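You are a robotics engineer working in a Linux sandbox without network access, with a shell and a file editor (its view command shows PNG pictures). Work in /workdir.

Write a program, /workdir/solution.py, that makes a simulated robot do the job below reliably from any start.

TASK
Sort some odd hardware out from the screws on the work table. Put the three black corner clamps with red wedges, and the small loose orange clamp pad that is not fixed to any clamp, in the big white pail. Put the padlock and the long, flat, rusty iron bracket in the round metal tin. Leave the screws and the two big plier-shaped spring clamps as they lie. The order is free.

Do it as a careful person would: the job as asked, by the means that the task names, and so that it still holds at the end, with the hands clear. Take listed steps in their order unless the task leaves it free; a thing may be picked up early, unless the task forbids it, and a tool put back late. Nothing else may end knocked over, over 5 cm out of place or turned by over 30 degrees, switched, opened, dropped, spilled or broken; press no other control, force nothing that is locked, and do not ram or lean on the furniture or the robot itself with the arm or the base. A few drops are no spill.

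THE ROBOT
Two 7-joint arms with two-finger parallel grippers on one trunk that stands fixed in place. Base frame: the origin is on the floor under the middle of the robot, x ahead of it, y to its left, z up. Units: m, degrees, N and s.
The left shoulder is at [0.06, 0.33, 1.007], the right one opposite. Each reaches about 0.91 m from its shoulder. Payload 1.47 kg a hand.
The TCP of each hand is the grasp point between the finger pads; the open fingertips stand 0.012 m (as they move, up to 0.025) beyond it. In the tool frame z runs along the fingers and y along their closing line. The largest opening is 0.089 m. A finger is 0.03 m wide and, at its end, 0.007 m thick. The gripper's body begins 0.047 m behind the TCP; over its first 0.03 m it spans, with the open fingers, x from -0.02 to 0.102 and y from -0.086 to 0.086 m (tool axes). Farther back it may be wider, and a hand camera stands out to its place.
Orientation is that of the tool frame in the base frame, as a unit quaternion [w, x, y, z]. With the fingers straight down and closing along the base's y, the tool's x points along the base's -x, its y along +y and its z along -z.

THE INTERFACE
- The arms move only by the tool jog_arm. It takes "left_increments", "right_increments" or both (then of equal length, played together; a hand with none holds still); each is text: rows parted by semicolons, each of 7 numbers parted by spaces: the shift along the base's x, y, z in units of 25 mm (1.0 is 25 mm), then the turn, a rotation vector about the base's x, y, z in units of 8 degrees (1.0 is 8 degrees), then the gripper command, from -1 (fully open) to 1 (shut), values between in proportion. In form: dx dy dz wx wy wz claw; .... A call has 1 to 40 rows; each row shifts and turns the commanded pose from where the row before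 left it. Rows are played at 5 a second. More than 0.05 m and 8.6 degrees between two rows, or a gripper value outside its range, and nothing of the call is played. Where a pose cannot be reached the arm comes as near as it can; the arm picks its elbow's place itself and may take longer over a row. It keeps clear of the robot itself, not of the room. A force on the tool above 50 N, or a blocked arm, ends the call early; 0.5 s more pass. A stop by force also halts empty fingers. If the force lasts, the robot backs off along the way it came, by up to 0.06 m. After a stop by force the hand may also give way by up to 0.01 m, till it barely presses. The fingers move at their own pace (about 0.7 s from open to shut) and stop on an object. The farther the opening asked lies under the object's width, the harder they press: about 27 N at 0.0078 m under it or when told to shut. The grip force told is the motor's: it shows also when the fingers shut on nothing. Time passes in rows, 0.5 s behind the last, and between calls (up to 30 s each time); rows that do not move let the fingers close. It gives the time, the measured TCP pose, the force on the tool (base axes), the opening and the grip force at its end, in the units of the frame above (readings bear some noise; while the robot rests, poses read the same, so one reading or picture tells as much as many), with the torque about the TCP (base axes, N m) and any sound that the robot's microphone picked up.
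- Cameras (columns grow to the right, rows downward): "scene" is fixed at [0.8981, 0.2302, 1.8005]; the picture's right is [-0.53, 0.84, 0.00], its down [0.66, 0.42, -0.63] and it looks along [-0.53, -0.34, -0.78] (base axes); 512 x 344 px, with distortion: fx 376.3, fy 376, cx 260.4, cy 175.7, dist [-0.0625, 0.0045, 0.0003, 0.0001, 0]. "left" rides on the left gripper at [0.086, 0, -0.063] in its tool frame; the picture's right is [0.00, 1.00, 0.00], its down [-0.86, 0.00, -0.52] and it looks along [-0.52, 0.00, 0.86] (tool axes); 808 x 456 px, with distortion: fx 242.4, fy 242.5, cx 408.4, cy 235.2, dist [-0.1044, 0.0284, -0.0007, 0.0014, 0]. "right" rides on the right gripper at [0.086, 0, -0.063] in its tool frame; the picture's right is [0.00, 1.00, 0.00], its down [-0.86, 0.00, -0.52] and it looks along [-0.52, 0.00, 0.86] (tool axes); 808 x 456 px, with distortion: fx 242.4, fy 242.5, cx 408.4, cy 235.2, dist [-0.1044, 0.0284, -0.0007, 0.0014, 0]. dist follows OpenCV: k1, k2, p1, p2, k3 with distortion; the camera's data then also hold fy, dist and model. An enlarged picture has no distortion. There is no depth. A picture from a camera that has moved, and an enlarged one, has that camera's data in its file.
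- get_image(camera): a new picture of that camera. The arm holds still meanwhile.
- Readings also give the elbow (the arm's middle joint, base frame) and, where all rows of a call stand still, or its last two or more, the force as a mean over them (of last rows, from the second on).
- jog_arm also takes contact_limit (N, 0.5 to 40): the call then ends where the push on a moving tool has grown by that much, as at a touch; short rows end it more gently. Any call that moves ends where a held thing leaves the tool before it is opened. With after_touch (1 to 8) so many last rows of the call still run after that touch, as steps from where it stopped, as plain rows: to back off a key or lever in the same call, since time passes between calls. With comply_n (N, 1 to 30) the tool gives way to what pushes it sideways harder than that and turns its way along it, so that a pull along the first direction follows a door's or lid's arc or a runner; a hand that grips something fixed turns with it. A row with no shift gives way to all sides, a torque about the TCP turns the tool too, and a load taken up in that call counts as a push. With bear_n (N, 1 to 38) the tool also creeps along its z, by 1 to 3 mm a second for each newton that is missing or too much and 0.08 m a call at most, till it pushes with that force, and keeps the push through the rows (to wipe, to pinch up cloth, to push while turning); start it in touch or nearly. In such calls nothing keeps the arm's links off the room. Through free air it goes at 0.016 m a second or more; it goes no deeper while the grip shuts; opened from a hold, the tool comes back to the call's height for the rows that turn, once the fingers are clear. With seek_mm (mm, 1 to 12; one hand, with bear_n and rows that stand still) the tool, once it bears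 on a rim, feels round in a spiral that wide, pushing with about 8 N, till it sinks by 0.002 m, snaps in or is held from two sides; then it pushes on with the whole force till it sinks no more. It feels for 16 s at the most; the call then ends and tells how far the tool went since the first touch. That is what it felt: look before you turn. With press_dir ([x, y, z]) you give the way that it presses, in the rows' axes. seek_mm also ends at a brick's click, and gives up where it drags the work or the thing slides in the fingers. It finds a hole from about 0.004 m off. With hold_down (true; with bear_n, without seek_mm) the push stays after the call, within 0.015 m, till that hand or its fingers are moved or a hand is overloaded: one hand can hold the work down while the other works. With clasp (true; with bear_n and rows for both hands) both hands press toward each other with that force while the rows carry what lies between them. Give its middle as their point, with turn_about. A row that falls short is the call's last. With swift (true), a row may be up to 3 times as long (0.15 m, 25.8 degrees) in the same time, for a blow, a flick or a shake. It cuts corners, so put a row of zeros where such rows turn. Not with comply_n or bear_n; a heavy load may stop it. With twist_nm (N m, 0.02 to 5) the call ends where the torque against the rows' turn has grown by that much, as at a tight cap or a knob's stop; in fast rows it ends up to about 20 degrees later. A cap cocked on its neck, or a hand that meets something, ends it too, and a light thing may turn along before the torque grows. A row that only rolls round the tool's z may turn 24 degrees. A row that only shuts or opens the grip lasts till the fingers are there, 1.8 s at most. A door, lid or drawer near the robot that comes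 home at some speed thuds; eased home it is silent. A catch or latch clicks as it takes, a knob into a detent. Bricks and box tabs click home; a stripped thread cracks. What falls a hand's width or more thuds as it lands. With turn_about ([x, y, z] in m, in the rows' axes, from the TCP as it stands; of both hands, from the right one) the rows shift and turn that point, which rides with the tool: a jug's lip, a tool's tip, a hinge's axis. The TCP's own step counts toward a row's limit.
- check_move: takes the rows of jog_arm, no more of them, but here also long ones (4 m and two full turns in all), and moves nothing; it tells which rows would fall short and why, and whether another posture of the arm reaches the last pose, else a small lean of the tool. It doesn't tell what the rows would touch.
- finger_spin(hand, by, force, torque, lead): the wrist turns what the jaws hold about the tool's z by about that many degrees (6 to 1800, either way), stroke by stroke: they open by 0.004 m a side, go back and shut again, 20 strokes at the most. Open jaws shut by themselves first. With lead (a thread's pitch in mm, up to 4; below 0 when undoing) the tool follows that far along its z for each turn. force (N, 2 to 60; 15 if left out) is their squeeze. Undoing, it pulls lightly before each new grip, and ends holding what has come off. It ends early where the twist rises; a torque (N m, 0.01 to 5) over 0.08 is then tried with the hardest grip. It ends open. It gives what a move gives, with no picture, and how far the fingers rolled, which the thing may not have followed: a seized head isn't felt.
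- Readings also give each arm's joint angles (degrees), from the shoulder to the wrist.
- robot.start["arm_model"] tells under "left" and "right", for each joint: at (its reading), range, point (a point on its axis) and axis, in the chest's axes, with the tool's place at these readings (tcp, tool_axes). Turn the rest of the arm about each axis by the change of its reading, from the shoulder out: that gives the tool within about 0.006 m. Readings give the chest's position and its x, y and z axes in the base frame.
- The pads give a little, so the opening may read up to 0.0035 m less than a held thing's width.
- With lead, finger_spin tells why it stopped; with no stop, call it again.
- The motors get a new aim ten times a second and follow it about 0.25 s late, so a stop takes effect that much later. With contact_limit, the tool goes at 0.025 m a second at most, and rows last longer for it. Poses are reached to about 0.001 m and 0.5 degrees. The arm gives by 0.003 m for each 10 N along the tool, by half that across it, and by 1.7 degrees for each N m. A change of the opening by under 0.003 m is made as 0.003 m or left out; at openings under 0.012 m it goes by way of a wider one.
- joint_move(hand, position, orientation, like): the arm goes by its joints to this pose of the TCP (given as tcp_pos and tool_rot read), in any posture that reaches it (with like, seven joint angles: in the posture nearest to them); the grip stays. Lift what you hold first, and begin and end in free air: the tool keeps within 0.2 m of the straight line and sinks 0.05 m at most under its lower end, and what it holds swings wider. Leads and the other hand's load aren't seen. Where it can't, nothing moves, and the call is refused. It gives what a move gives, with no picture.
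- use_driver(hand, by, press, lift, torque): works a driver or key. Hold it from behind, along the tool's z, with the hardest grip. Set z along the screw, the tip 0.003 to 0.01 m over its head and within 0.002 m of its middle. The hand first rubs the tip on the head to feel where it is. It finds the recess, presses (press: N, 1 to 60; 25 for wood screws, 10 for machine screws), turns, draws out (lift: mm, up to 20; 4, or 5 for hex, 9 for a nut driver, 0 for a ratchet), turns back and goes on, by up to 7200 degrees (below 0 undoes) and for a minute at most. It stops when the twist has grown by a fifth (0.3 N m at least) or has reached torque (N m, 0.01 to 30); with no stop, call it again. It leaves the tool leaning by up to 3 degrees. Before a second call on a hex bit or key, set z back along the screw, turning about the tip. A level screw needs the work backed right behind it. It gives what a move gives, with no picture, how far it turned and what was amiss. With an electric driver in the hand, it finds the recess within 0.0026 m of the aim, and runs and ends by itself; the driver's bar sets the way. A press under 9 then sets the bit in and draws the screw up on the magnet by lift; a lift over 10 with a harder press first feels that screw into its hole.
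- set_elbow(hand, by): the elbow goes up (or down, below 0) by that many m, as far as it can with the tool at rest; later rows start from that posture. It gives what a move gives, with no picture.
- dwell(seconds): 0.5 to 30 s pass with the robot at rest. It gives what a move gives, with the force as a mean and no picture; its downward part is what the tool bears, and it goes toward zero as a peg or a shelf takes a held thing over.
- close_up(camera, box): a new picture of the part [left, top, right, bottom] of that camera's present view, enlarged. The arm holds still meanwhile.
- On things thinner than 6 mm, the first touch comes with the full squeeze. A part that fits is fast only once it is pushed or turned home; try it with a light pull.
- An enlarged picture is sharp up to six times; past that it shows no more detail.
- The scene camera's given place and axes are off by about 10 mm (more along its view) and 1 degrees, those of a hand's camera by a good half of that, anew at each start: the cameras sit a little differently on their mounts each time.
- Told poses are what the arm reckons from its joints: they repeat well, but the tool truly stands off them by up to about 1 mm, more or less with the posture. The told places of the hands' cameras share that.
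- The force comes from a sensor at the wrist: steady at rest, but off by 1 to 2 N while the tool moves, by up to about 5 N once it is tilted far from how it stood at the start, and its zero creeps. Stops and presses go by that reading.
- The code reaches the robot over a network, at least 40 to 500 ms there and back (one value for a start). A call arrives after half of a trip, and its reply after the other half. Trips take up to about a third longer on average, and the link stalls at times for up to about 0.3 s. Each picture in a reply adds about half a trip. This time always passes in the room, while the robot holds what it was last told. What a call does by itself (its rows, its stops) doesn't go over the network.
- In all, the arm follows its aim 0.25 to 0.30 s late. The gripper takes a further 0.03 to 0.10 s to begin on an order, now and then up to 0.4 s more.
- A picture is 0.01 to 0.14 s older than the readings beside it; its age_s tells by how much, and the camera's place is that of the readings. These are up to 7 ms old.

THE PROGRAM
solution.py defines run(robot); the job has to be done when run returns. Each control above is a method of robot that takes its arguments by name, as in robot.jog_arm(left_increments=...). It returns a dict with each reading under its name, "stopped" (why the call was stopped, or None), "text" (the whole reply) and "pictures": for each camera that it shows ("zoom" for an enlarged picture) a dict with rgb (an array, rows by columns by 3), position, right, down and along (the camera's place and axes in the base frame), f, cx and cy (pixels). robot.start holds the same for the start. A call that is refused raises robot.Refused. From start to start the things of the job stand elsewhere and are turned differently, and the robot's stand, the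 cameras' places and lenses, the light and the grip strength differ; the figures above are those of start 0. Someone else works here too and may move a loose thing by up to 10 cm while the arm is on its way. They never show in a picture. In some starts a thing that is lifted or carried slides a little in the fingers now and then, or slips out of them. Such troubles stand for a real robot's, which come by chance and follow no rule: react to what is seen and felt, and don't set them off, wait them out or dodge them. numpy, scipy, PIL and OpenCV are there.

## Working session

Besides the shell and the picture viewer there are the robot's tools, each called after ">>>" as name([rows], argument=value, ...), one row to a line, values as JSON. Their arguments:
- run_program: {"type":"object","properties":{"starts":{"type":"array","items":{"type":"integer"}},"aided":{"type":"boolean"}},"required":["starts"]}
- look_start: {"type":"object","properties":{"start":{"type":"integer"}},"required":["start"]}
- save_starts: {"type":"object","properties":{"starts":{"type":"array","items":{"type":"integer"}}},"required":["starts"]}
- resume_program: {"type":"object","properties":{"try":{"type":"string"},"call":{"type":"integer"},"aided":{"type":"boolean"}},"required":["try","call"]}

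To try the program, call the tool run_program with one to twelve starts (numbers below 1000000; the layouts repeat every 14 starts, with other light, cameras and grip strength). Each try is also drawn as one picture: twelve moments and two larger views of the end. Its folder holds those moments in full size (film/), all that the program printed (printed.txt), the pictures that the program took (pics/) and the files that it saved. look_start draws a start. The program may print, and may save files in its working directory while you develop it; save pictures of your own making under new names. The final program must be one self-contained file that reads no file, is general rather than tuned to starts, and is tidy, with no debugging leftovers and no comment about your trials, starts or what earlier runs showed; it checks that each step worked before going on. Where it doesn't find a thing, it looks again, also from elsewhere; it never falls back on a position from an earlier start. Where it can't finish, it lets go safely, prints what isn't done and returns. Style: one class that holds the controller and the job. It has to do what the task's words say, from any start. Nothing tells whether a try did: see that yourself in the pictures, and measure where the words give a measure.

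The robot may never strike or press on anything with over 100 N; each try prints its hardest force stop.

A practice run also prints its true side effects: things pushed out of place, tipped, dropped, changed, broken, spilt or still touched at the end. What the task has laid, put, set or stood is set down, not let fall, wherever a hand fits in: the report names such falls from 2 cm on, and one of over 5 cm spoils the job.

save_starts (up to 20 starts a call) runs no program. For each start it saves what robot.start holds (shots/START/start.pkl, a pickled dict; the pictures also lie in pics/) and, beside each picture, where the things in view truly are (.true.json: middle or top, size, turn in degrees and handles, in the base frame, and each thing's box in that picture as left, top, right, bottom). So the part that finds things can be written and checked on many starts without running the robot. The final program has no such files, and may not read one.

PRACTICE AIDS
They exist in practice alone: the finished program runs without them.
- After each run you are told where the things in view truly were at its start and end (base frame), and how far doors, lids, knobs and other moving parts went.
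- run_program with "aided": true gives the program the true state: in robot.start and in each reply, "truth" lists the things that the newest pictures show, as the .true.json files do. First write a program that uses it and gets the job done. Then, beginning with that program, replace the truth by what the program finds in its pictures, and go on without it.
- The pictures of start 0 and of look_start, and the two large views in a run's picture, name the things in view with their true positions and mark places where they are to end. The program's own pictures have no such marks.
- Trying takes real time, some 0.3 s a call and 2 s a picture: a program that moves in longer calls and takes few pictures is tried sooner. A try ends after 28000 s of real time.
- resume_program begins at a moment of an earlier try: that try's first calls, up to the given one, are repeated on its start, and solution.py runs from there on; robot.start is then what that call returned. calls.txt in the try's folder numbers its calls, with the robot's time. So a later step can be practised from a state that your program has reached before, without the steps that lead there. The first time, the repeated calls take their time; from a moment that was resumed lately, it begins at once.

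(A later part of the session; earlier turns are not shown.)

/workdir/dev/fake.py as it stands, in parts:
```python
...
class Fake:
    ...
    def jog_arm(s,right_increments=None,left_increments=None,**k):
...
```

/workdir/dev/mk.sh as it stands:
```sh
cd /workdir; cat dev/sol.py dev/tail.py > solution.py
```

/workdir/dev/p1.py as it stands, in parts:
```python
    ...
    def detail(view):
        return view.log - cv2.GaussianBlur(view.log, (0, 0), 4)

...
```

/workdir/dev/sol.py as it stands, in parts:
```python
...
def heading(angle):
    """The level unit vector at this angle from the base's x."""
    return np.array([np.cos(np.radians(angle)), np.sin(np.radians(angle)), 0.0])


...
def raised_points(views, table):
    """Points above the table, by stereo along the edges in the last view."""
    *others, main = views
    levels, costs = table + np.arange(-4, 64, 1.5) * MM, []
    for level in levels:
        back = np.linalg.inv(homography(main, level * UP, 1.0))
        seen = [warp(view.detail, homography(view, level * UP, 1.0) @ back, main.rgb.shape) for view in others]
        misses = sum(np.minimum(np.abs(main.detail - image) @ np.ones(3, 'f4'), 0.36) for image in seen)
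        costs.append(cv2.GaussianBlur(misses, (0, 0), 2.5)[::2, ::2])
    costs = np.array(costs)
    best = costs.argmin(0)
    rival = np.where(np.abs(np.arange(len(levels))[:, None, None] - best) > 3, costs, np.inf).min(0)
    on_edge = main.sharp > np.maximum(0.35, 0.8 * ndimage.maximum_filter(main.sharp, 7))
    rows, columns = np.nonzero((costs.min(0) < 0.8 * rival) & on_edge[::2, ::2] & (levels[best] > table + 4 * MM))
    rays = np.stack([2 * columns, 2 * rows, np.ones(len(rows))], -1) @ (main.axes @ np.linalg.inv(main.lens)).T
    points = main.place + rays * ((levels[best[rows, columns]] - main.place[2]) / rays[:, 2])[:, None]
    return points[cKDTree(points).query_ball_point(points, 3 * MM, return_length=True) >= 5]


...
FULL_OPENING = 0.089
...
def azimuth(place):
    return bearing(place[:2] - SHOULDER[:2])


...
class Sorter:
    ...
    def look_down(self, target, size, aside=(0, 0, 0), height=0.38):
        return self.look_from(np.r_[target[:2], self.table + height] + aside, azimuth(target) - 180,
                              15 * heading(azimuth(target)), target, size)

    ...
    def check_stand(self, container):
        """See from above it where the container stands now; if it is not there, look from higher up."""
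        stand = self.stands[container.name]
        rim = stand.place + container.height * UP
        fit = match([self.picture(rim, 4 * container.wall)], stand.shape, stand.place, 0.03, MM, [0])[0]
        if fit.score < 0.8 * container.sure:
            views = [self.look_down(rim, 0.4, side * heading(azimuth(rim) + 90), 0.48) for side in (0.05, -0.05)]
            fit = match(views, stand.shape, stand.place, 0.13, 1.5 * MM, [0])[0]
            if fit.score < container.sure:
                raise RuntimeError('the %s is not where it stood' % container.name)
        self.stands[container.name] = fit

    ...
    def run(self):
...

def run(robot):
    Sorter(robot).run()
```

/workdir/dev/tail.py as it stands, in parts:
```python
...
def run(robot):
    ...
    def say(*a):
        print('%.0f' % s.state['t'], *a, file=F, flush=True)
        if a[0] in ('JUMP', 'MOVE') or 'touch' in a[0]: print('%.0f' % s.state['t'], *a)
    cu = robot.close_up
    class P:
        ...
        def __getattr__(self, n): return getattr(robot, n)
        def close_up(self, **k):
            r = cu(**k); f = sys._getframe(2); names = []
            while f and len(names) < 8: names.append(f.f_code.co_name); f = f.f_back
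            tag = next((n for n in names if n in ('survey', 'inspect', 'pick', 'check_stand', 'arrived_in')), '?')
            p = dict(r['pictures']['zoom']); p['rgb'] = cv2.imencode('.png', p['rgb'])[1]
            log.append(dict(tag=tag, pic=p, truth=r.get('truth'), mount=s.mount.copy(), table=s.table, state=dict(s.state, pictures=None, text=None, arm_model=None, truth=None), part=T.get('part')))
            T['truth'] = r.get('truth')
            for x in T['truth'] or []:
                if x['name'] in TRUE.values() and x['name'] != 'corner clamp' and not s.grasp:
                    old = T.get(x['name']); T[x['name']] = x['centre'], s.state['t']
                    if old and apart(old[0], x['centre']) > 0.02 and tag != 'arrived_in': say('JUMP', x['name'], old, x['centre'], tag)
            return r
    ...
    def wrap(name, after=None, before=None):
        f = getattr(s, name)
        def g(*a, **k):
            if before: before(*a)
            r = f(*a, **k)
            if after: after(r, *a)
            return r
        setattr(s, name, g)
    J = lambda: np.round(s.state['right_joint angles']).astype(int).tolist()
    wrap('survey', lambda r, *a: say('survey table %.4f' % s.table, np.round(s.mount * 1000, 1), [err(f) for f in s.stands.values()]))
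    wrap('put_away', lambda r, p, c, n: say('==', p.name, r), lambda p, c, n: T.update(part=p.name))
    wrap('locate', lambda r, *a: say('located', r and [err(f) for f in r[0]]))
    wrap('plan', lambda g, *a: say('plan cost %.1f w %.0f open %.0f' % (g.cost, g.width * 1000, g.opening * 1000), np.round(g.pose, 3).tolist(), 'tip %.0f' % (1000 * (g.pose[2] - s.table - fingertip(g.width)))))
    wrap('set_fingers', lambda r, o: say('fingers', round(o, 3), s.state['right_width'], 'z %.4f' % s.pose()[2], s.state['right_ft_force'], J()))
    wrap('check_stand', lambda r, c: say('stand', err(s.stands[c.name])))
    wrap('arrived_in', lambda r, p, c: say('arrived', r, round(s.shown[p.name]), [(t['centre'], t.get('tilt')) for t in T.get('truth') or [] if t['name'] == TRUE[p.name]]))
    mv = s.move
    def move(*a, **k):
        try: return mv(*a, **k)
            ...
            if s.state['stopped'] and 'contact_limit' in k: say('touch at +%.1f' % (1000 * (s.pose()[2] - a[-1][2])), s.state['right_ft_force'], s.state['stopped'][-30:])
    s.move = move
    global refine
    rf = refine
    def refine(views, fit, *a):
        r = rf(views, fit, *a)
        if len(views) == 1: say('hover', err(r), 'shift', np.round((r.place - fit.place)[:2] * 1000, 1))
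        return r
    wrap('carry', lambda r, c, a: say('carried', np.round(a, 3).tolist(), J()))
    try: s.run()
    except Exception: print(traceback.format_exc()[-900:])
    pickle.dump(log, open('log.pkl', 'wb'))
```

>>> run_program(starts=[2,5,6,4], aided=true)

```text
start 2: the program ran to its end; ended at 334 s after 160 calls; force stops 0; side effects: none; picture: runs/016_start2/film.png
truly, at the start (base frame, m): padlock middle [0.643, -0.304, 0.808], turned 54.0 degrees; sorting tin middle [0.417, -0.17, 0.829], turned -90.0 degrees; corner clamp middle [0.577, -0.195, 0.817], turned 178.0 degrees; white pail middle [0.432, 0.14, 0.9], turned -90.0 degrees; corner clamp middle [0.594, -0.138, 0.817], turned 108.0 degrees; corner clamp middle [0.644, -0.109, 0.817], turned -60.0 degrees; orange clamp pad middle [0.426, -0.305, 0.807], turned 143.0 degrees; rusty iron bracket middle [0.463, -0.029, 0.806], turned -168.0 degrees; tuck tab middle [0.418, 0.26, 0.884], turned to 70.0 degrees (shut 5.0, open 100.0); small carton lid middle [0.444, 0.271, 0.87], turned to 158.0 degrees (shut 0.0, open 200.0); side flap middle [0.507, 0.245, 0.872], turned to 112.0 degrees (shut 0.0, open 200.0)
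truly, at the end (base frame, m): padlock middle [0.41, -0.169, 0.812], turned 76.0 degrees; sorting tin middle [0.417, -0.17, 0.829], turned -90.0 degrees; corner clamp middle [0.445, 0.119, 0.843], turned 134.0 degrees; white pail middle [0.435, 0.139, 0.9], turned -90.0 degrees; corner clamp middle [0.42, 0.169, 0.859], turned 17.0 degrees; corner clamp middle [0.423, 0.147, 0.821], turned -162.0 degrees; orange clamp pad middle [0.39, 0.166, 0.811], turned -116.0 degrees; rusty iron bracket middle [0.411, -0.165, 0.846], turned -27.0 degrees; clamp handle middle [0.492, -0.271, 0.81], turned to -0.0 degrees (shut 0.0, open 46.0); spring clamp middle [0.52, -0.239, 0.811], turned -41.0 degrees; spring clamp middle [0.494, -0.11, 0.81], turned 102.0 degrees; clamp handle middle [0.535, -0.102, 0.81], turned to -0.0 degrees (shut 0.0, open 46.0); handwritten cutting list middle [0.54, -0.326, 0.802], its own corners [[0.488, -0.273, 0.814], [0.482, -0.373, 0.814], [0.617, -0.38, 0.799], [0.623, -0.281, 0.8]], 91% lying open; stained paper scrap middle [0.591, -0.246, 0.801], its own corners [[0.585, -0.215, 0.801], [0.561, -0.258, 0.8], [0.596, -0.278, 0.8], [0.62, -0.234, 0.8]], 100% lying open; shelf peg middle [0.594, -0.043, 0.805], turned -140.0 degrees; 50 mm yellow wall plug middle [0.577, -0.013, 0.804], turned -138.0 degrees
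truly, parts that move: tuck tab turns from 5 (shut) to 100 (open) degrees: 70 at the start, 70 to 70 on the way, 70 at the end; small carton lid turns from 0 (shut) to 200 (open) degrees: 158 at the start, 158 to 158 on the way, 158 at the end; side flap turns from 0 (shut) to 200 (open) degrees: 112 at the start, 112 to 112 on the way, 112 at the end; tuck tab turns from 5 (shut) to 100 (open) degrees: 68 at the start, 68 to 68 on the way, 68 at the end; tuck tab turns from 5 (shut) to 100 (open) degrees: 72 at the start, 72 to 72 on the way, 72 at the end; tuck tab turns from 5 (shut) to 100 (open) degrees: 30 at the start, 30 to 30 on the way, 30 at the end; wide carton lid turns from 0 (shut) to 200 (open) degrees: 163 at the start, 163 to 163 on the way, 163 at the end; red clamp wedge slides from 0 (shut) to 20 (open) mm: -0 at the start, -0 to -0 on the way, -0 at the end
all sorted

start 5: the program ran to its end; ended at 355 s after 165 calls; force stops 0; side effects: none; picture: runs/016_start5/film.png
truly, at the start (base frame, m): padlock middle [0.636, -0.238, 0.809], turned -128.0 degrees; sorting tin middle [0.417, -0.12, 0.829], turned -90.0 degrees; corner clamp middle [0.577, -0.145, 0.817], turned 178.0 degrees; white pail middle [0.432, 0.19, 0.9], turned -90.0 degrees; corner clamp middle [0.594, -0.088, 0.817], turned 108.0 degrees; corner clamp middle [0.644, -0.059, 0.817], turned -60.0 degrees; orange clamp pad middle [0.408, -0.051, 0.807], turned -105.0 degrees; rusty iron bracket middle [0.484, 0.034, 0.806], turned -175.0 degrees; tuck tab middle [0.418, 0.31, 0.884], turned to 70.0 degrees (shut 5.0, open 100.0); small carton lid middle [0.444, 0.321, 0.87], turned to 158.0 degrees (shut 0.0, open 200.0); bagged 30 mm crystal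 button middle [0.532, 0.129, 0.804], turned -90.0 degrees; small clear bag middle [0.533, 0.129, 0.802]; side flap middle [0.384, 0.373, 0.865], turned to 72.0 degrees (shut 0.0, open 200.0); 30 mm crystal button middle [0.541, 0.176, 0.806], turned -96.0 degrees; spring clamp middle [0.494, -0.06, 0.81], turned 102.0 degrees; green plastic end cover middle [0.577, 0.08, 0.806], turned -125.0 degrees
truly, at the end (base frame, m): padlock middle [0.417, -0.118, 0.812], turned -109.0 degrees; sorting tin middle [0.417, -0.119, 0.829], turned -90.0 degrees; corner clamp middle [0.45, 0.183, 0.831], turned 65.0 degrees; white pail middle [0.424, 0.197, 0.9], turned -90.0 degrees; corner clamp middle [0.415, 0.22, 0.845], turned 111.0 degrees; corner clamp middle [0.398, 0.187, 0.834], turned -45.0 degrees; orange clamp pad middle [0.466, 0.168, 0.811], turned -118.0 degrees; rusty iron bracket middle [0.41, -0.119, 0.841], turned 29.0 degrees; clamp handle middle [0.492, -0.221, 0.81], turned to -0.0 degrees (shut 0.0, open 46.0); spring clamp middle [0.52, -0.189, 0.811], turned -41.0 degrees; spring clamp middle [0.494, -0.06, 0.81], turned 102.0 degrees; clamp handle middle [0.535, -0.052, 0.81], turned to -0.0 degrees (shut 0.0, open 46.0); handwritten cutting list middle [0.54, -0.276, 0.802], its own corners [[0.488, -0.223, 0.814], [0.482, -0.323, 0.814], [0.617, -0.33, 0.799], [0.623, -0.231, 0.8]], 91% lying open; stained paper scrap middle [0.591, -0.196, 0.801], its own corners [[0.585, -0.165, 0.801], [0.561, -0.208, 0.8], [0.596, -0.228, 0.8], [0.62, -0.184, 0.8]], 100% lying open; tied bag of sawdust middle [0.653, -0.156, 0.819]; shelf peg middle [0.594, 0.007, 0.805], turned -140.0 degrees
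truly, parts that move: tuck tab turns from 5 (shut) to 100 (open) degrees: 70 at the start, 70 to 70 on the way, 70 at the end; small carton lid turns from 0 (shut) to 200 (open) degrees: 158 at the start, 158 to 158 on the way, 158 at the end; side flap turns from 0 (shut) to 200 (open) degrees: 72 at the start, 72 to 72 on the way, 72 at the end; tuck tab turns from 5 (shut) to 100 (open) degrees: 72 at the start, 72 to 72 on the way, 72 at the end; tuck tab turns from 5 (shut) to 100 (open) degrees: 68 at the start, 68 to 68 on the way, 68 at the end; tuck tab turns from 5 (shut) to 100 (open) degrees: 30 at the start, 30 to 30 on the way, 30 at the end; paint-stained carton lid turns from 0 (shut) to 200 (open) degrees: 150 at the start, 150 to 150 on the way, 150 at the end; red clamp wedge slides from 0 (shut) to 20 (open) mm: -0 at the start, -0 to -0 on the way, -0 at the end
all sorted

start 6: the program ran to its end; ended at 328 s after 171 calls; force stops 0; side effects: none; picture: runs/016_start6/film.png
truly, at the start (base frame, m): padlock middle [0.637, -0.247, 0.809], turned -107.0 degrees; sorting tin middle [0.417, -0.12, 0.829], turned -90.0 degrees; corner clamp middle [0.577, -0.145, 0.817], turned 178.0 degrees; white pail middle [0.432, 0.19, 0.9], turned -90.0 degrees; corner clamp middle [0.594, -0.088, 0.817], turned 108.0 degrees; corner clamp middle [0.644, -0.059, 0.817], turned -60.0 degrees; orange clamp pad middle [0.399, -0.257, 0.807], turned 85.0 degrees; rusty iron bracket middle [0.463, 0.021, 0.806], turned -168.0 degrees
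truly, at the end (base frame, m): padlock middle [0.42, -0.119, 0.812], turned -86.0 degrees; sorting tin middle [0.416, -0.12, 0.829], turned -90.0 degrees; corner clamp middle [0.415, 0.205, 0.834], turned -8.0 degrees; white pail middle [0.433, 0.19, 0.9], turned -89.0 degrees; corner clamp middle [0.461, 0.181, 0.834], turned 66.0 degrees; corner clamp middle [0.426, 0.161, 0.826], turned 170.0 degrees; orange clamp pad middle [0.469, 0.221, 0.81], turned -159.0 degrees; rusty iron bracket middle [0.412, -0.115, 0.843], turned -25.0 degrees; clamp handle middle [0.492, -0.221, 0.81], turned to -0.0 degrees (shut 0.0, open 46.0); spring clamp middle [0.52, -0.189, 0.811], turned -41.0 degrees; spring clamp middle [0.494, -0.06, 0.81], turned 102.0 degrees; clamp handle middle [0.535, -0.052, 0.81], turned to -0.0 degrees (shut 0.0, open 46.0); handwritten cutting list middle [0.54, -0.276, 0.802], its own corners [[0.488, -0.223, 0.814], [0.482, -0.323, 0.814], [0.617, -0.33, 0.799], [0.623, -0.231, 0.8]], 91% lying open; stained paper scrap middle [0.591, -0.196, 0.801], its own corners [[0.585, -0.165, 0.801], [0.561, -0.208, 0.8], [0.596, -0.228, 0.8], [0.62, -0.184, 0.8]], 100% lying open; shelf peg middle [0.594, 0.007, 0.805], turned -140.0 degrees; tied bag of sawdust middle [0.658, -0.167, 0.819]
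truly, parts that move: tuck tab turns from 5 (shut) to 100 (open) degrees: 72 at the start, 72 to 72 on the way, 72 at the end; tuck tab turns from 5 (shut) to 100 (open) degrees: 68 at the start, 68 to 68 on the way, 68 at the end; tuck tab turns from 5 (shut) to 100 (open) degrees: 30 at the start, 30 to 30 on the way, 30 at the end; paint-stained carton lid turns from 0 (shut) to 200 (open) degrees: 150 at the start, 150 to 150 on the way, 150 at the end; red clamp wedge slides from 0 (shut) to 20 (open) mm: -0 at the start, -0 to -0 on the way, -0 at the end; clamp handle turns from 0 (shut) to 46 (open) degrees: -0 at the start, -0 to -0 on the way, -0 at the end; clamp handle turns from 0 (shut) to 46 (open) degrees: -0 at the start, -0 to -0 on the way, -0 at the end; clamp handle turns from 0 (shut) to 46 (open) degrees: -0 at the start, -0 to -0 on the way, -0 at the end
all sorted

start 4: the program ran to its end; ended at 387 s after 188 calls; force stops 0; side effects: none; picture: runs/016_start4/film.png
truly, at the start (base frame, m): padlock middle [0.678, -0.352, 0.809], turned 39.0 degrees; sorting tin middle [0.467, -0.22, 0.829], turned -90.0 degrees; corner clamp middle [0.627, -0.245, 0.817], turned 178.0 degrees; white pail middle [0.482, 0.09, 0.9], turned -90.0 degrees; corner clamp middle [0.644, -0.188, 0.817], turned 108.0 degrees; corner clamp middle [0.694, -0.159, 0.817], turned -60.0 degrees; orange clamp pad middle [0.445, -0.359, 0.807], turned -80.0 degrees; rusty iron bracket middle [0.466, -0.047, 0.806], turned 8.0 degrees; tuck tab middle [0.468, 0.21, 0.884], turned to 70.0 degrees (shut 5.0, open 100.0)
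truly, at the end (base frame, m): padlock middle [0.46, -0.221, 0.812], turned 55.0 degrees; sorting tin middle [0.467, -0.22, 0.829], turned -90.0 degrees; corner clamp middle [0.456, 0.081, 0.821], turned 131.0 degrees; white pail middle [0.483, 0.092, 0.9], turned -90.0 degrees; corner clamp middle [0.51, 0.099, 0.821], turned -82.0 degrees; corner clamp middle [0.484, 0.101, 0.847], turned 93.0 degrees; orange clamp pad middle [0.449, 0.057, 0.811], turned 143.0 degrees; rusty iron bracket middle [0.459, -0.216, 0.841], turned 29.0 degrees; clamp handle middle [0.542, -0.32, 0.81], turned to -0.0 degrees (shut 0.0, open 46.0); spring clamp middle [0.544, -0.16, 0.81], turned 102.0 degrees; spring clamp middle [0.57, -0.289, 0.811], turned -41.0 degrees; clamp handle middle [0.585, -0.151, 0.81], turned to -0.0 degrees (shut 0.0, open 46.0); handwritten cutting list middle [0.59, -0.376, 0.802], its own corners [[0.538, -0.323, 0.814], [0.533, -0.423, 0.814], [0.667, -0.43, 0.799], [0.673, -0.33, 0.8]], 91% lying open; stained paper scrap middle [0.641, -0.296, 0.801], its own corners [[0.635, -0.264, 0.801], [0.611, -0.308, 0.8], [0.646, -0.328, 0.8], [0.67, -0.284, 0.8]], 100% lying open; shelf peg middle [0.644, -0.093, 0.805], turned -140.0 degrees; 50 mm yellow wall plug middle [0.627, -0.063, 0.804], turned -138.0 degrees
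truly, parts that move: tuck tab turns from 5 (shut) to 100 (open) degrees: 70 at the start, 68 to 70 on the way, 70 at the end; green door curtain turns from -1 (shut) to 80 (open) degrees: 0.7 at the start, 0.7 to 0.7 on the way, 0.7 at the end; clamp handle turns from 0 (shut) to 46 (open) degrees: -0 at the start, -0 to -0 on the way, -0 at the end; red clamp wedge slides from 0 (shut) to 20 (open) mm: -0 at the start, -0 to -0 on the way, -0 at the end; clamp handle turns from 0 (shut) to 46 (open) degrees: -0 at the start, -0 to -0 on the way, -0 at the end; tuck tab turns from 5 (shut) to 100 (open) degrees: 70 at the start, 70 to 70 on the way, 70 at the end; small carton lid turns from 0 (shut) to 200 (open) degrees: 158 at the start, 158 to 158 on the way, 158 at the end; tuck tab turns from 5 (shut) to 100 (open) degrees: 68 at the start, 68 to 68 on the way, 68 at the end
73 touch at +9.4 [-0.6, -0.3, 1.0] , as far along as the tool got
loose clamp pad: the fingers met something on the way down
103 JUMP orange clamp pad ([0.445, -0.359, 0.807], 68.2) [0.47, -0.376, 0.807] inspect
all sorted
```

```bash
cd /workdir; head -16 runs/016_start4/detail.txt | cut -c1-200; sed -n 18,40p runs/016_start4/calls.txt | tr '\n' ';'; echo; grep -h "plan\|carried" runs/016_start[256]/detail.txt | cut -c1-150
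```

```text
28 survey table 0.8004 [  4.4  -1.7 -11.2   5.5   3.4   4.3] ['0.48 r0 (0.480,0.088,0) e(-2.0,-2.0,90,t0)', '0.59 r0 (0.466,-0.220,0) e(-1.0,-0.0,90,t0)', '0.33 r0 (0.780,-0.252,0)']
60 located ['0.86 r0 (0.444,-0.359,280) e(-1.0,-0.0,0,t0)']
60 plan cost 0.3 w 12 open 26 [0.444, -0.359, 0.829, -260.0, 0.0, 0.0] tip 4
68 hover 0.63 r0 (0.444,-0.360,281) e(-0.5,-1.0,1,t0) shift [ 0.5 -1. ]
73 touch at +9.4 [-0.6, -0.3, 1.0] , as far along as the tool got
103 JUMP orange clamp pad ([0.445, -0.359, 0.807], 68.2) [0.47, -0.376, 0.807] inspect
119 located ['0.84 r0 (0.469,-0.377,281) e(-0.5,-1.0,-1,t0)']
119 plan cost 0.2 w 12 open 26 [0.47, -0.377, 0.829, -259.0, 0.0, 0.0] tip 4
126 hover 0.64 r0 (0.470,-0.377,283) e(-0.5,-1.5,1,t0) shift [ 0.  -0.5]
132 fingers 0 0.0119 z 0.8290 [-0.3, -0.4, 0.1] [-19, 2, 12, 140, 0, 38, 73]
139 carried [0.48, 0.088, 1.074, -237.567, 0.0, 0.0] [23, 28, 33, 66, -15, 90, 110]
140 stand 0.43 r0 (0.483,0.086,0) e(1.0,-4.0,90,t0)
149 fingers 0.028 0.0279 z 0.9734 [-0.4, -0.3, 0.2] [21, 27, 31, 84, -14, 73, 111]
156 arrived True 147 [([0.454, 0.061, 0.811], 0)]
156 == loose clamp pad 0
164 located ['0.64 r0 (0.643,-0.189,108) e(-0.5,-0.8,0,t0)', '0.63 r0 (0.692,-0.159,300) e(-1.5,-0.3,0,t0)', '0.58 r0 (0.627,-0.245,177) e(-0.5,-0.3,-1,t0)']
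18 51.2 s jog_arm;19 51.3 s close_up;20 52.8 s set_elbow;21 55.2 s jog_arm;22 55.5 s close_up;23 56.8 s set_elbow;24 58.9 s jog_arm;25 59.0 s close_up;26 60.4 s set_elbow;27 64.4 s jog_arm;28 65.8 s set_elbow;29 68.2 s jog_arm;30 68.4 s close_up;31 69.4 s jog_arm;32 72.7 s jog_arm;33 75.8 s jog_arm;34 84.1 s jog_arm;35 96.4 s jog_arm;36 99.9 s joint_move;37 102.6 s jog_arm;38 102.7 s close_up;39 105.4 s jog_arm;40 105.5 s close_up;
59 plan cost 0.1 w 12 open 26 [0.426, -0.305, 0.829, -219.0, 0.0, 0.0] tip 4
78 carried [0.434, 0.136, 1.074, -232.075, 0.0, 0.0] [31, 30, 32, 63, -15, 91, 111]
104 plan cost 2.0 w 52 open 66 [0.652, -0.123, 0.833, -60.0, 4.0, -6.928] tip 11
129 carried [0.42, 0.147, 1.081, -208.455, 0.0, 0.0] [41, 28, 19, 61, -9, 92, 86]
154 plan cost 1.3 w 52 open 66 [0.563, -0.195, 0.841, -183.0, 0.0, 0.0] tip 19
174 carried [0.433, 0.144, 1.085, -236.672, 0.0, 0.0] [45, 30, 12, 58, -6, 93, 112]
201 plan cost 2.0 w 76 open 89 [0.595, -0.139, 0.824, -162.0, 0.0, 0.0] tip 8
222 carried [0.431, 0.137, 1.069, -220.137, 0.0, 0.0] [48, 26, 6, 65, -2, 89, 93]
252 plan cost 0.1 w 38 open 52 [0.651, -0.311, 0.829, -217.0, 0.0, 0.0] tip 5
269 carried [0.424, -0.172, 0.915, -195.238, 0.0, 0.0] [28, -10, -5, 137, -1, 53, 40]
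297 plan cost 0.7 w 3 open 17 [0.517, -0.018, 0.829, -258.0, 0.0, 0.0] tip 5
318 carried [0.382, -0.149, 0.978, -117.99, -35.529, 18.762] [14, 4, -1, 114, 25, 95, -55]
60 plan cost 1.4 w 12 open 26 [0.408, -0.047, 0.829, -104.0, -1.935, -7.762] tip 4
83 carried [0.431, 0.187, 1.074, -238.894, 1.75, 2.437] [62, 36, -16, 51, 9, 91, 110]
110 plan cost 2.1 w 52 open 66 [0.65, -0.072, 0.833, -60.0, 4.0, -6.928] tip 11
136 carried [0.414, 0.196, 1.08, -209.435, 1.674, 2.49] [73, 38, -33, 50, 20, 93, 78]
164 plan cost 3.0 w 52 open 66 [0.561, -0.144, 0.841, -182.0, 0.0, 0.0] tip 19
186 carried [0.433, 0.196, 1.091, -267.917, 3.471, 4.894] [73, 39, -38, 49, 24, 92, 133]
216 plan cost 2.0 w 76 open 89 [0.593, -0.087, 0.825, -163.0, 0.0, 0.0] tip 8
236 carried [0.417, 0.193, 1.07, -221.759, 0.564, 0.826] [65, 39, -20, 47, 13, 95, 92]
268 plan cost 7.8 w 38 open 48 [0.635, -0.237, 0.829, -221.0, 0.0, 0.0] tip 5
285 carried [0.416, -0.118, 0.916, -199.418, 0.0, 0.0] [39, -6, -8, 133, -1, 54, 51]
314 plan cost 0.2 w 3 open 17 [0.536, 0.039, 0.829, -85.0, 0.0, 0.0] tip 5
335 carried [0.38, -0.137, 0.98, -241.949, -35.445, -18.523] [65, 20, -42, 96, 9, 109, 83]
59 plan cost 0.2 w 12 open 26 [0.398, -0.256, 0.829, -95.0, 0.0, 0.0] tip 4
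80 carried [0.433, 0.185, 1.074, -233.001, 1.174, 1.62] [80, 47, -63, 47, 42, 100, 91]
106 plan cost 2.0 w 52 open 66 [0.651, -0.072, 0.833, -60.0, 4.0, -6.928] tip 11
130 carried [0.417, 0.189, 1.081, -179.823, 1.133, 1.648] [69, 37, -27, 49, 17, 94, 48]
155 plan cost 3.0 w 52 open 66 [0.562, -0.144, 0.841, -183.0, 0.0, 0.0] tip 19
175 carried [0.433, 0.2, 1.09, -269.133, 3.455, 4.905] [72, 40, -37, 47, 24, 93, 135]
202 plan cost 2.0 w 76 open 89 [0.594, -0.088, 0.825, -162.0, 0.0, 0.0] tip 8
221 carried [0.431, 0.185, 1.07, -222.109, 0.584, 0.812] [68, 39, -29, 48, 18, 95, 89]
250 plan cost 0.2 w 38 open 52 [0.627, -0.243, 0.829, -199.0, 0.0, 0.0] tip 5
266 carried [0.41, -0.119, 0.916, -176.955, 0.0, 0.0] [61, -9, -29, 134, -5, 54, 32]
292 plan cost 0.4 w 3 open 17 [0.516, 0.032, 0.829, -258.0, 0.0, 0.0] tip 5
313 carried [0.382, -0.101, 0.98, -115.822, -36.15, 17.661] [7, 6, 12, 110, 26, 93, -50]
```

```bash
cd /workdir/dev; python3 - <<'E'
s=open('sol.py').read()
s=s.replace("costs.append(cv2.GaussianBlur(misses, (0, 0), 2.5)[::2, ::2])","costs.append(cv2.GaussianBlur(misses, (0, 0), 2.5)[::2, ::2].copy())")
s=s.replace("""            views = [self.look_down(rim, 0.4, side * heading(azimuth(rim) + 90), 0.48) for side in (0.05, -0.05)]
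""","""            views = [self.look_down(rim, 0.4, side * heading(azimuth(rim) + 90), container.height + 0.28)
                     for side in (0.05, -0.05)]
""")
open('sol.py','w').write(s)
t=open('tail.py').read()
t=t.replace("        def close_up(self, **k):","""        def jog_arm(self, **k):
            names = [x.name for x in traceback.extract_stack()[-7:]]
            if DROPS and 'carry' in names and 'travel' in names and T.get('drop'):
                T['drop'] = False; rows = k['right_increments'].split(';'); n = RNG.integers(0, len(rows))
                claw = ' %.3f' % max(-1, 1 - 2 * (s.state['right_width'] + 0.02) / FULL_OPENING)
                r = robot.jog_arm(right_increments=';'.join(rows[:n] + [x.rsplit(' ', 1)[0] + claw for x in rows[n:n + 3]]))
                r = robot.jog_arm(right_increments='0 0 0 0 0 0 1'); r['stopped'] = 'own drop'
                say('DROP', T['part'], np.round(r['right_tcp_pos'], 3)); return r
            return robot.jog_arm(**k)
        def close_up(self, **k):""")
t=t.replace("def run(robot):\n    s = Sorter","DROPS = 0\ndef run(robot):\n    RNG = np.random.default_rng()\n    s = Sorter")
t=t.replace("lambda p, c, n: T.update(part=p.name)","lambda p, c, n: T.update(part=p.name, drop=True)")
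t=t.replace("    wrap('carry',","    wrap('put_in', lambda r, c: T.update(drop=True))\n    wrap('carry',")
t=t.replace("if a[0] in ('JUMP', 'MOVE') or 'touch' in a[0]:","if (a[0] in ('JUMP', 'MOVE') or 'touch' in a[0]) and not DROPS or a[0] == '==' and a[2]:")
t=t.replace("    try: s.run()\n","    import builtins\n    if DROPS: globals()['print'] = lambda *a, **k: builtins.print(*a, **(k or (dict(file=F, flush=True) if not str(a[0]).startswith(('not done', 'all', 'Trace')) else {})))\n    try: s.run()\n")
t=t.replace("def run(robot):\n    RNG","def run(robot):\n    RNG")
open('tail.py','w').write(t)
open('mk.sh','w').write("cd /workdir; cat dev/sol.py dev/tail.py | sed \"s/^DROPS = 0/DROPS = ${1:-0}/\" > solution.py\n")
E
bash mk.sh 1; python3 -c "import ast;ast.parse(open('/workdir/solution.py').read())"
```

```text
(no output)
```

>>> run_program(starts=[8,9,10,11], aided=true)

```text
start 8: the program ran to its end; ended at 960 s after 471 calls; force stops 2, the hardest at 50 N; side effects: shelf peg was pushed out of place; picture: runs/017_start8/film.png
truly, at the start (base frame, m): padlock middle [0.636, -0.338, 0.809], turned -128.0 degrees; sorting tin middle [0.417, -0.22, 0.829], turned -90.0 degrees; corner clamp middle [0.577, -0.245, 0.817], turned 178.0 degrees; white pail middle [0.432, 0.09, 0.9], turned -90.0 degrees; corner clamp middle [0.594, -0.188, 0.817], turned 108.0 degrees; corner clamp middle [0.644, -0.159, 0.817], turned -60.0 degrees; orange clamp pad middle [0.419, -0.15, 0.807], turned -74.0 degrees; rusty iron bracket middle [0.463, -0.079, 0.806], turned -168.0 degrees; tuck tab middle [0.418, 0.21, 0.884], turned to 70.0 degrees (shut 5.0, open 100.0); small carton lid middle [0.444, 0.221, 0.87], turned to 158.0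 degrees (shut 0.0, open 200.0); side flap middle [0.507, 0.195, 0.872], turned to 112.0 degrees (shut 0.0, open 200.0); side flap middle [0.384, 0.273, 0.865], turned to 72.0 degrees (shut 0.0, open 200.0)
truly, at the end (base frame, m): padlock middle [0.417, -0.221, 0.812], turned -113.0 degrees; sorting tin middle [0.417, -0.22, 0.829], turned -90.0 degrees; corner clamp middle [0.432, 0.115, 0.829], turned 150.0 degrees; white pail middle [0.429, 0.087, 0.9], turned -89.0 degrees; corner clamp middle [0.433, 0.061, 0.829], turned -26.0 degrees; corner clamp middle [0.438, 0.086, 0.863], turned 23.0 degrees; orange clamp pad middle [0.409, -0.135, 0.806], turned -164.0 degrees; rusty iron bracket middle [0.412, -0.217, 0.843], turned -25.0 degrees; clamp handle middle [0.492, -0.32, 0.81], turned to -0.0 degrees (shut 0.0, open 46.0); spring clamp middle [0.491, -0.164, 0.81], turned 106.0 degrees; spring clamp middle [0.52, -0.289, 0.811], turned -41.0 degrees; clamp handle middle [0.531, -0.152, 0.81], turned to -0.0 degrees (shut 0.0, open 46.0); handwritten cutting list middle [0.54, -0.376, 0.802], its own corners [[0.488, -0.323, 0.814], [0.483, -0.423, 0.814], [0.618, -0.43, 0.799], [0.623, -0.33, 0.8]], 91% lying open; stained paper scrap middle [0.591, -0.296, 0.801], its own corners [[0.585, -0.264, 0.801], [0.561, -0.308, 0.8], [0.596, -0.328, 0.8], [0.62, -0.284, 0.8]], 100% lying open; shelf peg middle [0.576, -0.1, 0.805], turned 28.0 degrees; shelf peg middle [0.595, -0.094, 0.805], turned -133.0 degrees
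truly, parts that move: tuck tab turns from 5 (shut) to 100 (open) degrees: 70 at the start, 68 to 70 on the way, 70 at the end; small carton lid turns from 0 (shut) to 200 (open) degrees: 158 at the start, 158 to 158 on the way, 158 at the end; side flap turns from 0 (shut) to 200 (open) degrees: 112 at the start, 112 to 112 on the way, 112 at the end; side flap turns from 0 (shut) to 200 (open) degrees: 72 at the start, 72 to 72 on the way, 72 at the end; tuck tab turns from 5 (shut) to 100 (open) degrees: 68 at the start, 68 to 68 on the way, 68 at the end; green door curtain turns from -1 (shut) to 80 (open) degrees: 0.7 at the start, 0.7 to 0.7 on the way, 0.7 at the end; tuck tab turns from 5 (shut) to 100 (open) degrees: 30 at the start, 30 to 30 on the way, 30 at the end; tuck tab turns from 5 (shut) to 100 (open) degrees: 72 at the start, 72 to 72 on the way, 72 at the end
not done: 1 x loose clamp pad missing in the white pail
not done: 1 x corner clamp missing in the white pail

start 9: the program ran to its end; ended at 936 s after 451 calls; force stops 0; side effects: none; picture: runs/017_start9/film.png
truly, at the start (base frame, m): padlock middle [0.686, -0.296, 0.808], turned 64.0 degrees; sorting tin middle [0.467, -0.17, 0.829], turned -90.0 degrees; corner clamp middle [0.627, -0.195, 0.817], turned 178.0 degrees; white pail middle [0.482, 0.14, 0.9], turned -90.0 degrees; corner clamp middle [0.644, -0.138, 0.817], turned 108.0 degrees; corner clamp middle [0.694, -0.109, 0.817], turned -60.0 degrees; orange clamp pad middle [0.449, -0.322, 0.807], turned 101.0 degrees; rusty iron bracket middle [0.461, -0.064, 0.806], turned 26.0 degrees; tuck tab middle [0.468, 0.26, 0.884], turned to 70.0 degrees (shut 5.0, open 100.0); small carton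 lid middle [0.494, 0.271, 0.87], turned to 158.0 degrees (shut 0.0, open 200.0); bagged 30 mm crystal button middle [0.582, 0.079, 0.804], turned -90.0 degrees; small clear bag middle [0.583, 0.08, 0.802]
truly, at the end (base frame, m): padlock middle [0.64, -0.284, 0.819], turned 99.0 degrees; sorting tin middle [0.467, -0.17, 0.829], turned -90.0 degrees; corner clamp middle [0.609, -0.188, 0.83], turned -102.0 degrees; white pail middle [0.484, 0.137, 0.9], turned -91.0 degrees; corner clamp middle [0.457, 0.123, 0.83], turned -73.0 degrees; corner clamp middle [0.501, 0.136, 0.821], turned 119.0 degrees; orange clamp pad middle [0.487, 0.09, 0.81], turned 121.0 degrees; rusty iron bracket middle [0.461, -0.064, 0.806], turned 26.0 degrees; spring clamp middle [0.54, -0.104, 0.81], turned 93.0 degrees; 3 x 12 mm zinc screw middle [0.45, 0.04, 0.802], turned -90.0 degrees; clamp handle middle [0.582, -0.101, 0.81], turned to -0.0 degrees (shut 0.0, open 46.0); 20 mm nail middle [0.5, 0.04, 0.801], turned -90.0 degrees; red clamp wedge middle [0.46, 0.114, 0.825], slid to -0.0 (shut 0.0, open 0.02); red clamp wedge middle [0.605, -0.195, 0.823], slid to -0.0 (shut 0.0, open 0.02); spring clamp middle [0.562, -0.236, 0.811], turned -40.0 degrees; clamp handle middle [0.535, -0.268, 0.81], turned to -0.0 degrees (shut 0.0, open 46.0)
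truly, parts that move: tuck tab turns from 5 (shut) to 100 (open) degrees: 70 at the start, 30 to 70 on the way, 70 at the end; small carton lid turns from 0 (shut) to 200 (open) degrees: 158 at the start, 158 to 158 on the way, 158 at the end; tuck tab turns from 5 (shut) to 100 (open) degrees: 68 at the start, 68 to 68 on the way, 68 at the end; tuck tab turns from 5 (shut) to 100 (open) degrees: 72 at the start, 72 to 72 on the way, 72 at the end; green door curtain turns from -1 (shut) to 80 (open) degrees: 0.7 at the start, 0.7 to 0.7 on the way, 0.7 at the end; red clamp wedge slides from 0 (shut) to 20 (open) mm: -0 at the start, -0 to -0 on the way, -0 at the end; clamp handle turns from 0 (shut) to 46 (open) degrees: -0 at the start, -0 to -0 on the way, -0 at the end; clamp handle turns from 0 (shut) to 46 (open) degrees: -0 at the start, -0 to -0 on the way, -0 at the end
not done: 1 x corner clamp missing in the white pail
not done: 1 x padlock missing in the metal tin
not done: 1 x iron bracket missing in the metal tin

start 10: the program ran to its end; ended at 919 s after 472 calls; force stops 0; side effects: none; picture: runs/017_start10/film.png
truly, at the start (base frame, m): padlock middle [0.74, -0.373, 0.808], turned 131.0 degrees; sorting tin middle [0.517, -0.22, 0.829], turned -90.0 degrees; corner clamp middle [0.677, -0.245, 0.817], turned 178.0 degrees; white pail middle [0.532, 0.09, 0.9], turned -90.0 degrees; corner clamp middle [0.694, -0.188, 0.817], turned 108.0 degrees; corner clamp middle [0.744, -0.159, 0.817], turned -60.0 degrees; orange clamp pad middle [0.491, -0.355, 0.807], turned -53.0 degrees; rusty iron bracket middle [0.563, -0.079, 0.806], turned -168.0 degrees; tuck tab middle [0.518, 0.21, 0.884], turned to 70.0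 degrees (shut 5.0, open 100.0); small carton lid middle [0.544, 0.221, 0.87], turned to 158.0 degrees (shut 0.0, open 200.0)
truly, at the end (base frame, m): padlock middle [0.517, -0.222, 0.823], turned 19.0 degrees; sorting tin middle [0.517, -0.22, 0.829], turned -90.0 degrees; corner clamp middle [0.522, 0.07, 0.821], turned 172.0 degrees; white pail middle [0.532, 0.094, 0.9], turned -90.0 degrees; corner clamp middle [0.549, 0.094, 0.829], turned 148.0 degrees; corner clamp middle [0.752, -0.105, 0.828], turned -67.0 degrees; orange clamp pad middle [0.617, -0.124, 0.806], turned -140.0 degrees; rusty iron bracket middle [0.554, -0.05, 0.806], turned -168.0 degrees; 3 x 12 mm zinc screw middle [0.5, -0.01, 0.802], turned -90.0 degrees; 20 mm nail middle [0.55, -0.01, 0.801], turned -90.0 degrees; spring clamp middle [0.601, -0.158, 0.81], turned 100.0 degrees; clamp handle middle [0.642, -0.151, 0.81], turned to -0.0 degrees (shut 0.0, open 46.0); red clamp wedge middle [0.54, 0.099, 0.826], slid to -0.0 (shut 0.0, open 0.02); 2.5 x 12 mm zinc screw middle [0.658, -0.053, 0.802], turned -90.0 degrees; bagged 30 mm crystal button middle [0.632, 0.029, 0.804], turned -90.0 degrees; 50 mm yellow wall plug middle [0.677, -0.062, 0.804], turned -138.0 degrees
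truly, parts that move: tuck tab turns from 5 (shut) to 100 (open) degrees: 70 at the start, 30 to 70 on the way, 70 at the end; small carton lid turns from 0 (shut) to 200 (open) degrees: 158 at the start, 158 to 158 on the way, 158 at the end; green door curtain turns from -1 (shut) to 80 (open) degrees: 0.7 at the start, 0.7 to 0.7 on the way, 0.7 at the end; clamp handle turns from 0 (shut) to 46 (open) degrees: -0 at the start, -0 to -0 on the way, -0 at the end; red clamp wedge slides from 0 (shut) to 20 (open) mm: -0 at the start, -0 to -0 on the way, -0 at the end; clamp handle turns from 0 (shut) to 46 (open) degrees: -0 at the start, -0 to -0 on the way, -0 at the end; clamp handle turns from 0 (shut) to 46 (open) degrees: -0 at the start, -0 to -0 on the way, -0 at the end; side flap turns from 0 (shut) to 200 (open) degrees: 112 at the start, 112 to 112 on the way, 112 at the end
not done: 1 x loose clamp pad missing in the white pail
not done: 1 x corner clamp missing in the white pail
not done: 1 x padlock missing in the metal tin
not done: 1 x iron bracket missing in the metal tin

start 11: the program ran to its end; ended at 1377 s after 549 calls; force stops 1, the hardest at 50 N; side effects: wall plug was pushed out of place; picture: runs/017_start11/film.png
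truly, at the start (base frame, m): padlock middle [0.686, -0.288, 0.809], turned -128.0 degrees; sorting tin middle [0.467, -0.17, 0.829], turned -90.0 degrees; corner clamp middle [0.627, -0.195, 0.817], turned 178.0 degrees; white pail middle [0.482, 0.14, 0.9], turned -90.0 degrees; corner clamp middle [0.644, -0.138, 0.817], turned 108.0 degrees; corner clamp middle [0.694, -0.109, 0.817], turned -60.0 degrees; orange clamp pad middle [0.44, -0.298, 0.807], turned -30.0 degrees; rusty iron bracket middle [0.513, -0.029, 0.806], turned -168.0 degrees; tuck tab middle [0.468, 0.26, 0.884], turned to 70.0 degrees (shut 5.0, open 100.0); small carton lid middle [0.494, 0.271, 0.87], turned to 158.0 degrees (shut 0.0, open 200.0); side flap middle [0.434, 0.323, 0.865], turned to 72.0 degrees (shut 0.0, open 200.0)
truly, at the end (base frame, m): padlock middle [0.616, -0.243, 0.809], turned 45.0 degrees; sorting tin middle [0.465, -0.17, 0.829], turned -90.0 degrees; corner clamp middle [0.631, -0.187, 0.822], turned 128.0 degrees; white pail middle [0.47, 0.136, 0.9], turned -91.0 degrees; corner clamp middle [0.479, 0.164, 0.834], turned -31.0 degrees; corner clamp middle [0.443, 0.122, 0.83], turned 128.0 degrees; orange clamp pad middle [0.452, 0.162, 0.81], turned -114.0 degrees; rusty iron bracket middle [0.461, -0.166, 0.84], turned -27.0 degrees; clamp handle middle [0.533, -0.27, 0.81], turned to -0.0 degrees (shut 0.0, open 46.0); spring clamp middle [0.558, -0.237, 0.811], turned -38.0 degrees; spring clamp middle [0.544, -0.109, 0.81], turned 108.0 degrees; red clamp wedge middle [0.623, -0.18, 0.825], slid to -0.0 (shut 0.0, open 0.02); clamp handle middle [0.584, -0.097, 0.81], turned to -0.0 degrees (shut 0.0, open 46.0); handwritten cutting list middle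 [0.578, -0.328, 0.802], its own corners [[0.53, -0.271, 0.814], [0.517, -0.37, 0.814], [0.651, -0.389, 0.798], [0.665, -0.29, 0.8]], 91% lying open; stained paper scrap middle [0.653, -0.261, 0.801], its own corners [[0.664, -0.231, 0.8], [0.621, -0.256, 0.8], [0.642, -0.291, 0.8], [0.685, -0.265, 0.801]], 100% lying open; shelf peg middle [0.647, -0.045, 0.805], turned -132.0 degrees
truly, parts that move: tuck tab turns from 5 (shut) to 100 (open) degrees: 70 at the start, 68 to 70 on the way, 70 at the end; small carton lid turns from 0 (shut) to 200 (open) degrees: 158 at the start, 158 to 158 on the way, 158 at the end; side flap turns from 0 (shut) to 200 (open) degrees: 72 at the start, 72 to 112 on the way, 112 at the end; tuck tab turns from 5 (shut) to 100 (open) degrees: 68 at the start, 68 to 68 on the way, 68 at the end; tuck tab turns from 5 (shut) to 100 (open) degrees: 72 at the start, 72 to 72 on the way, 72 at the end; green door curtain turns from -1 (shut) to 80 (open) degrees: 0.7 at the start, 0.7 to 0.7 on the way, 0.7 at the end; red clamp wedge slides from 0 (shut) to 20 (open) mm: -0 at the start, -0 to -0 on the way, -0 at the end; clamp handle turns from 0 (shut) to 46 (open) degrees: -0 at the start, -0 to -0 on the way, -0 at the end
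not done: 1 x corner clamp missing in the white pail
not done: 1 x padlock missing in the metal tin
```

```bash
cd /workdir; cat > dev/brief.sh <<'E'
grep -v "survey table\|stand \|carried\|fingers 0\.\|heard\|the fingers did not\|own drop" runs/$1/detail.txt | sed 's/, as far along as the tool got//; s/corner clamp/clamp/; s/loose clamp pad/pad/; s/\(arrived [A-Za-z]* [0-9]*\).*/\1/; s/ z 0.*//; s/ shift.*//; s/plan cost/plan/' | cut -c1-${2:-130}
E
bash dev/brief.sh 017_start8 | awk '$1<560 || $1+0==0' | head -75
```

```text
57 located ['0.83 r0 (0.419,-0.150,287) e(0.0,-0.5,1,t0)']
57 plan 1.5 w 12 open 26 [0.418, -0.147, 0.828, -73.0, 2.339, -7.65] tip 4
64 hover 0.62 r0 (0.419,-0.149,285) e(0.5,0.5,-1,t0)
69 fingers 0 0.0119
70 DROP pad [ 0.444 -0.108  0.972]
74 MOVE [0.511, -0.038, 0.903, -231.898, 0.0, 0.0] [0.444, -0.108, 0.972, -118.348, 1.539, -5.487] [29, -4, 4, 120, -6, 65, -27] 0
97 located ['0.83 r1 (0.406,-0.143,195) e(-0.0,-0.7,0,t90)']
97 plan 1.3 w 18 open 32 [0.407, -0.146, 0.828, -75.0, 0.0, 0.0] tip 4
104 hover 0.57 r1 (0.406,-0.142,195) e(0.5,0.3,0,t90)
109 fingers 0 0.0059
132 located ['0.83 r1 (0.396,-0.144,15) e(0.5,-0.2,-179,t90)']
132 plan 1.3 w 18 open 32 [0.396, -0.141, 0.828, -75.0, 0.0, 0.0] tip 4
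139 hover 0.56 r1 (0.396,-0.143,14) e(0.5,0.8,-180,t90)
144 fingers 0 0.0
168 located ['0.84 r1 (0.411,-0.139,195) e(-0.0,-1.2,0,t90)']
168 plan 1.3 w 18 open 32 [0.412, -0.142, 0.828, -75.0, 0.0, 0.0] tip 4
174 hover 0.57 r1 (0.411,-0.138,195) e(0.5,-0.2,0,t90)
179 fingers 0 0.0
203 located ['0.83 r1 (0.412,-0.138,15) e(-0.5,-0.7,-180,t90)']
203 plan 1.3 w 18 open 32 [0.412, -0.135, 0.828, -75.0, 0.0, 0.0] tip 4
209 hover 0.56 r1 (0.413,-0.136,16) e(-0.0,0.8,-179,t90)
215 fingers 0 0.0059
239 located ['0.85 r1 (0.399,-0.141,195) e(-0.5,-0.7,0,t90)']
239 plan 2.6 w 18 open 32 [0.398, -0.136, 0.828, -75.0, 0.0, 0.0] tip 4
245 hover 0.56 r1 (0.400,-0.140,196) e(-0.0,0.3,1,t90)
250 fingers 0 0.0139
pad: it slipped from the fingers
271 located ['0.84 r1 (0.405,-0.139,15) e(-0.1,-0.6,-180,t90)']
271 plan 1.6 w 18 open 32 [0.405, -0.14, 0.828, -75.0, 0.0, 0.0] tip 4
278 hover 0.57 r1 (0.405,-0.137,15) e(-0.1,0.9,-180,t90)
283 fingers 0 0.0056
307 located ['0.82 r1 (0.420,-0.134,198) e(-0.1,-1.6,1,t90)']
307 plan 1.3 w 18 open 32 [0.421, -0.136, 0.828, -72.0, 0.0, 0.0] tip 4
314 hover 0.57 r1 (0.420,-0.132,196) e(0.4,-0.1,-1,t90)
319 fingers 0 0.0
342 located ['0.83 r1 (0.419,-0.133,18) e(0.4,-0.6,-179,t90)']
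342 plan 1.3 w 18 open 32 [0.418, -0.13, 0.828, -72.0, 0.0, 0.0] tip 4
349 hover 0.57 r1 (0.419,-0.132,17) e(0.4,0.4,-180,t90)
354 fingers 0 0.0
367 == pad 1
367 == pad 1
375 located ['0.63 r0 (0.594,-0.188,108) e(-0.2,-0.3,0,t0)', '0.62 r0 (0.643,-0.159,300) e(-0.7,-0.3,0,t0)', '0.59 r0 (0.577,-0.24
375 plan 2.2 w 52 open 66 [0.651, -0.173, 0.832, -60.0, 4.0, -6.928] tip 11
385 hover 0.47 r0 (0.645,-0.159,300) e(0.8,-0.3,0,t0)
390 fingers 0 0.0521
392 DROP clamp [ 0.612 -0.135  0.907]
395 MOVE [0.504, -0.047, 0.906, -206.624, 0.0, 0.0] [0.612, -0.135, 0.907, -96.333, 3.064, -4.798] [25, 24, -5, 95, -4, 59, -60] 0
412 located ['0.63 r0 (0.592,-0.191,109) e(0.7,-1.0,0,t0)', '0.38 r0 (0.565,-0.232,267) e(-11.8,12.5,89,t0)']
412 plan 2.4 w 76 open 89 [0.596, -0.19, 0.824, -161.0, 0.0, 0.0] tip 8
418 hover 0.47 r0 (0.590,-0.190,107) e(-0.8,-0.5,-2,t0)
423 touch at +17.7 [0.0, 0.1, 0.8] 
clamp: the fingers met something on the way down
441 located ['0.63 r0 (0.591,-0.191,109) e(0.4,-0.9,0,t0)', '0.59 r0 (0.577,-0.245,177) e(0.4,-0.4,-1,t0)']
441 plan 2.6 w 52 open 66 [0.563, -0.245, 0.84, -183.0, 0.0, 0.0] tip 19
448 hover 0.48 r0 (0.576,-0.245,177) e(-0.6,-0.4,-1,t0)
453 fingers 0 0.0521
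475 arrived True 3441
484 located ['0.65 r0 (0.591,-0.191,108) e(0.4,-0.9,-1,t0)']
484 plan 2.3 w 76 open 89 [0.588, -0.192, 0.824, -162.0, 0.0, 0.0] tip 8
490 hover 0.50 r0 (0.590,-0.191,107) e(-0.6,-0.9,-2,t0)
496 fingers 0 0.0759
498 DROP clamp [ 0.521 -0.064  0.897]
502 MOVE [0.511, -0.046, 0.897, -218.304, 0.0, 0.0] [0.521, -0.064, 0.897, -211.324, 0.362, 0.018] [38, 16, -9, 109, 3, 55, 59] 0.
527 located ['0.52 r0 (0.565,-0.112,111) e(-3.3,-3.2,-4,t14)']
527 plan 2.0 w 76 open 89 [0.565, -0.112, 0.824, -159.0, 0.0, 0.0] tip 8
533 hover 0.38 r0 (0.561,-0.114,113) e(-6.8,-4.7,-2,t14)
539 fingers 0 0.0766
clamp: it is no longer where it was seen
clamp: it is no longer where it was seen
```

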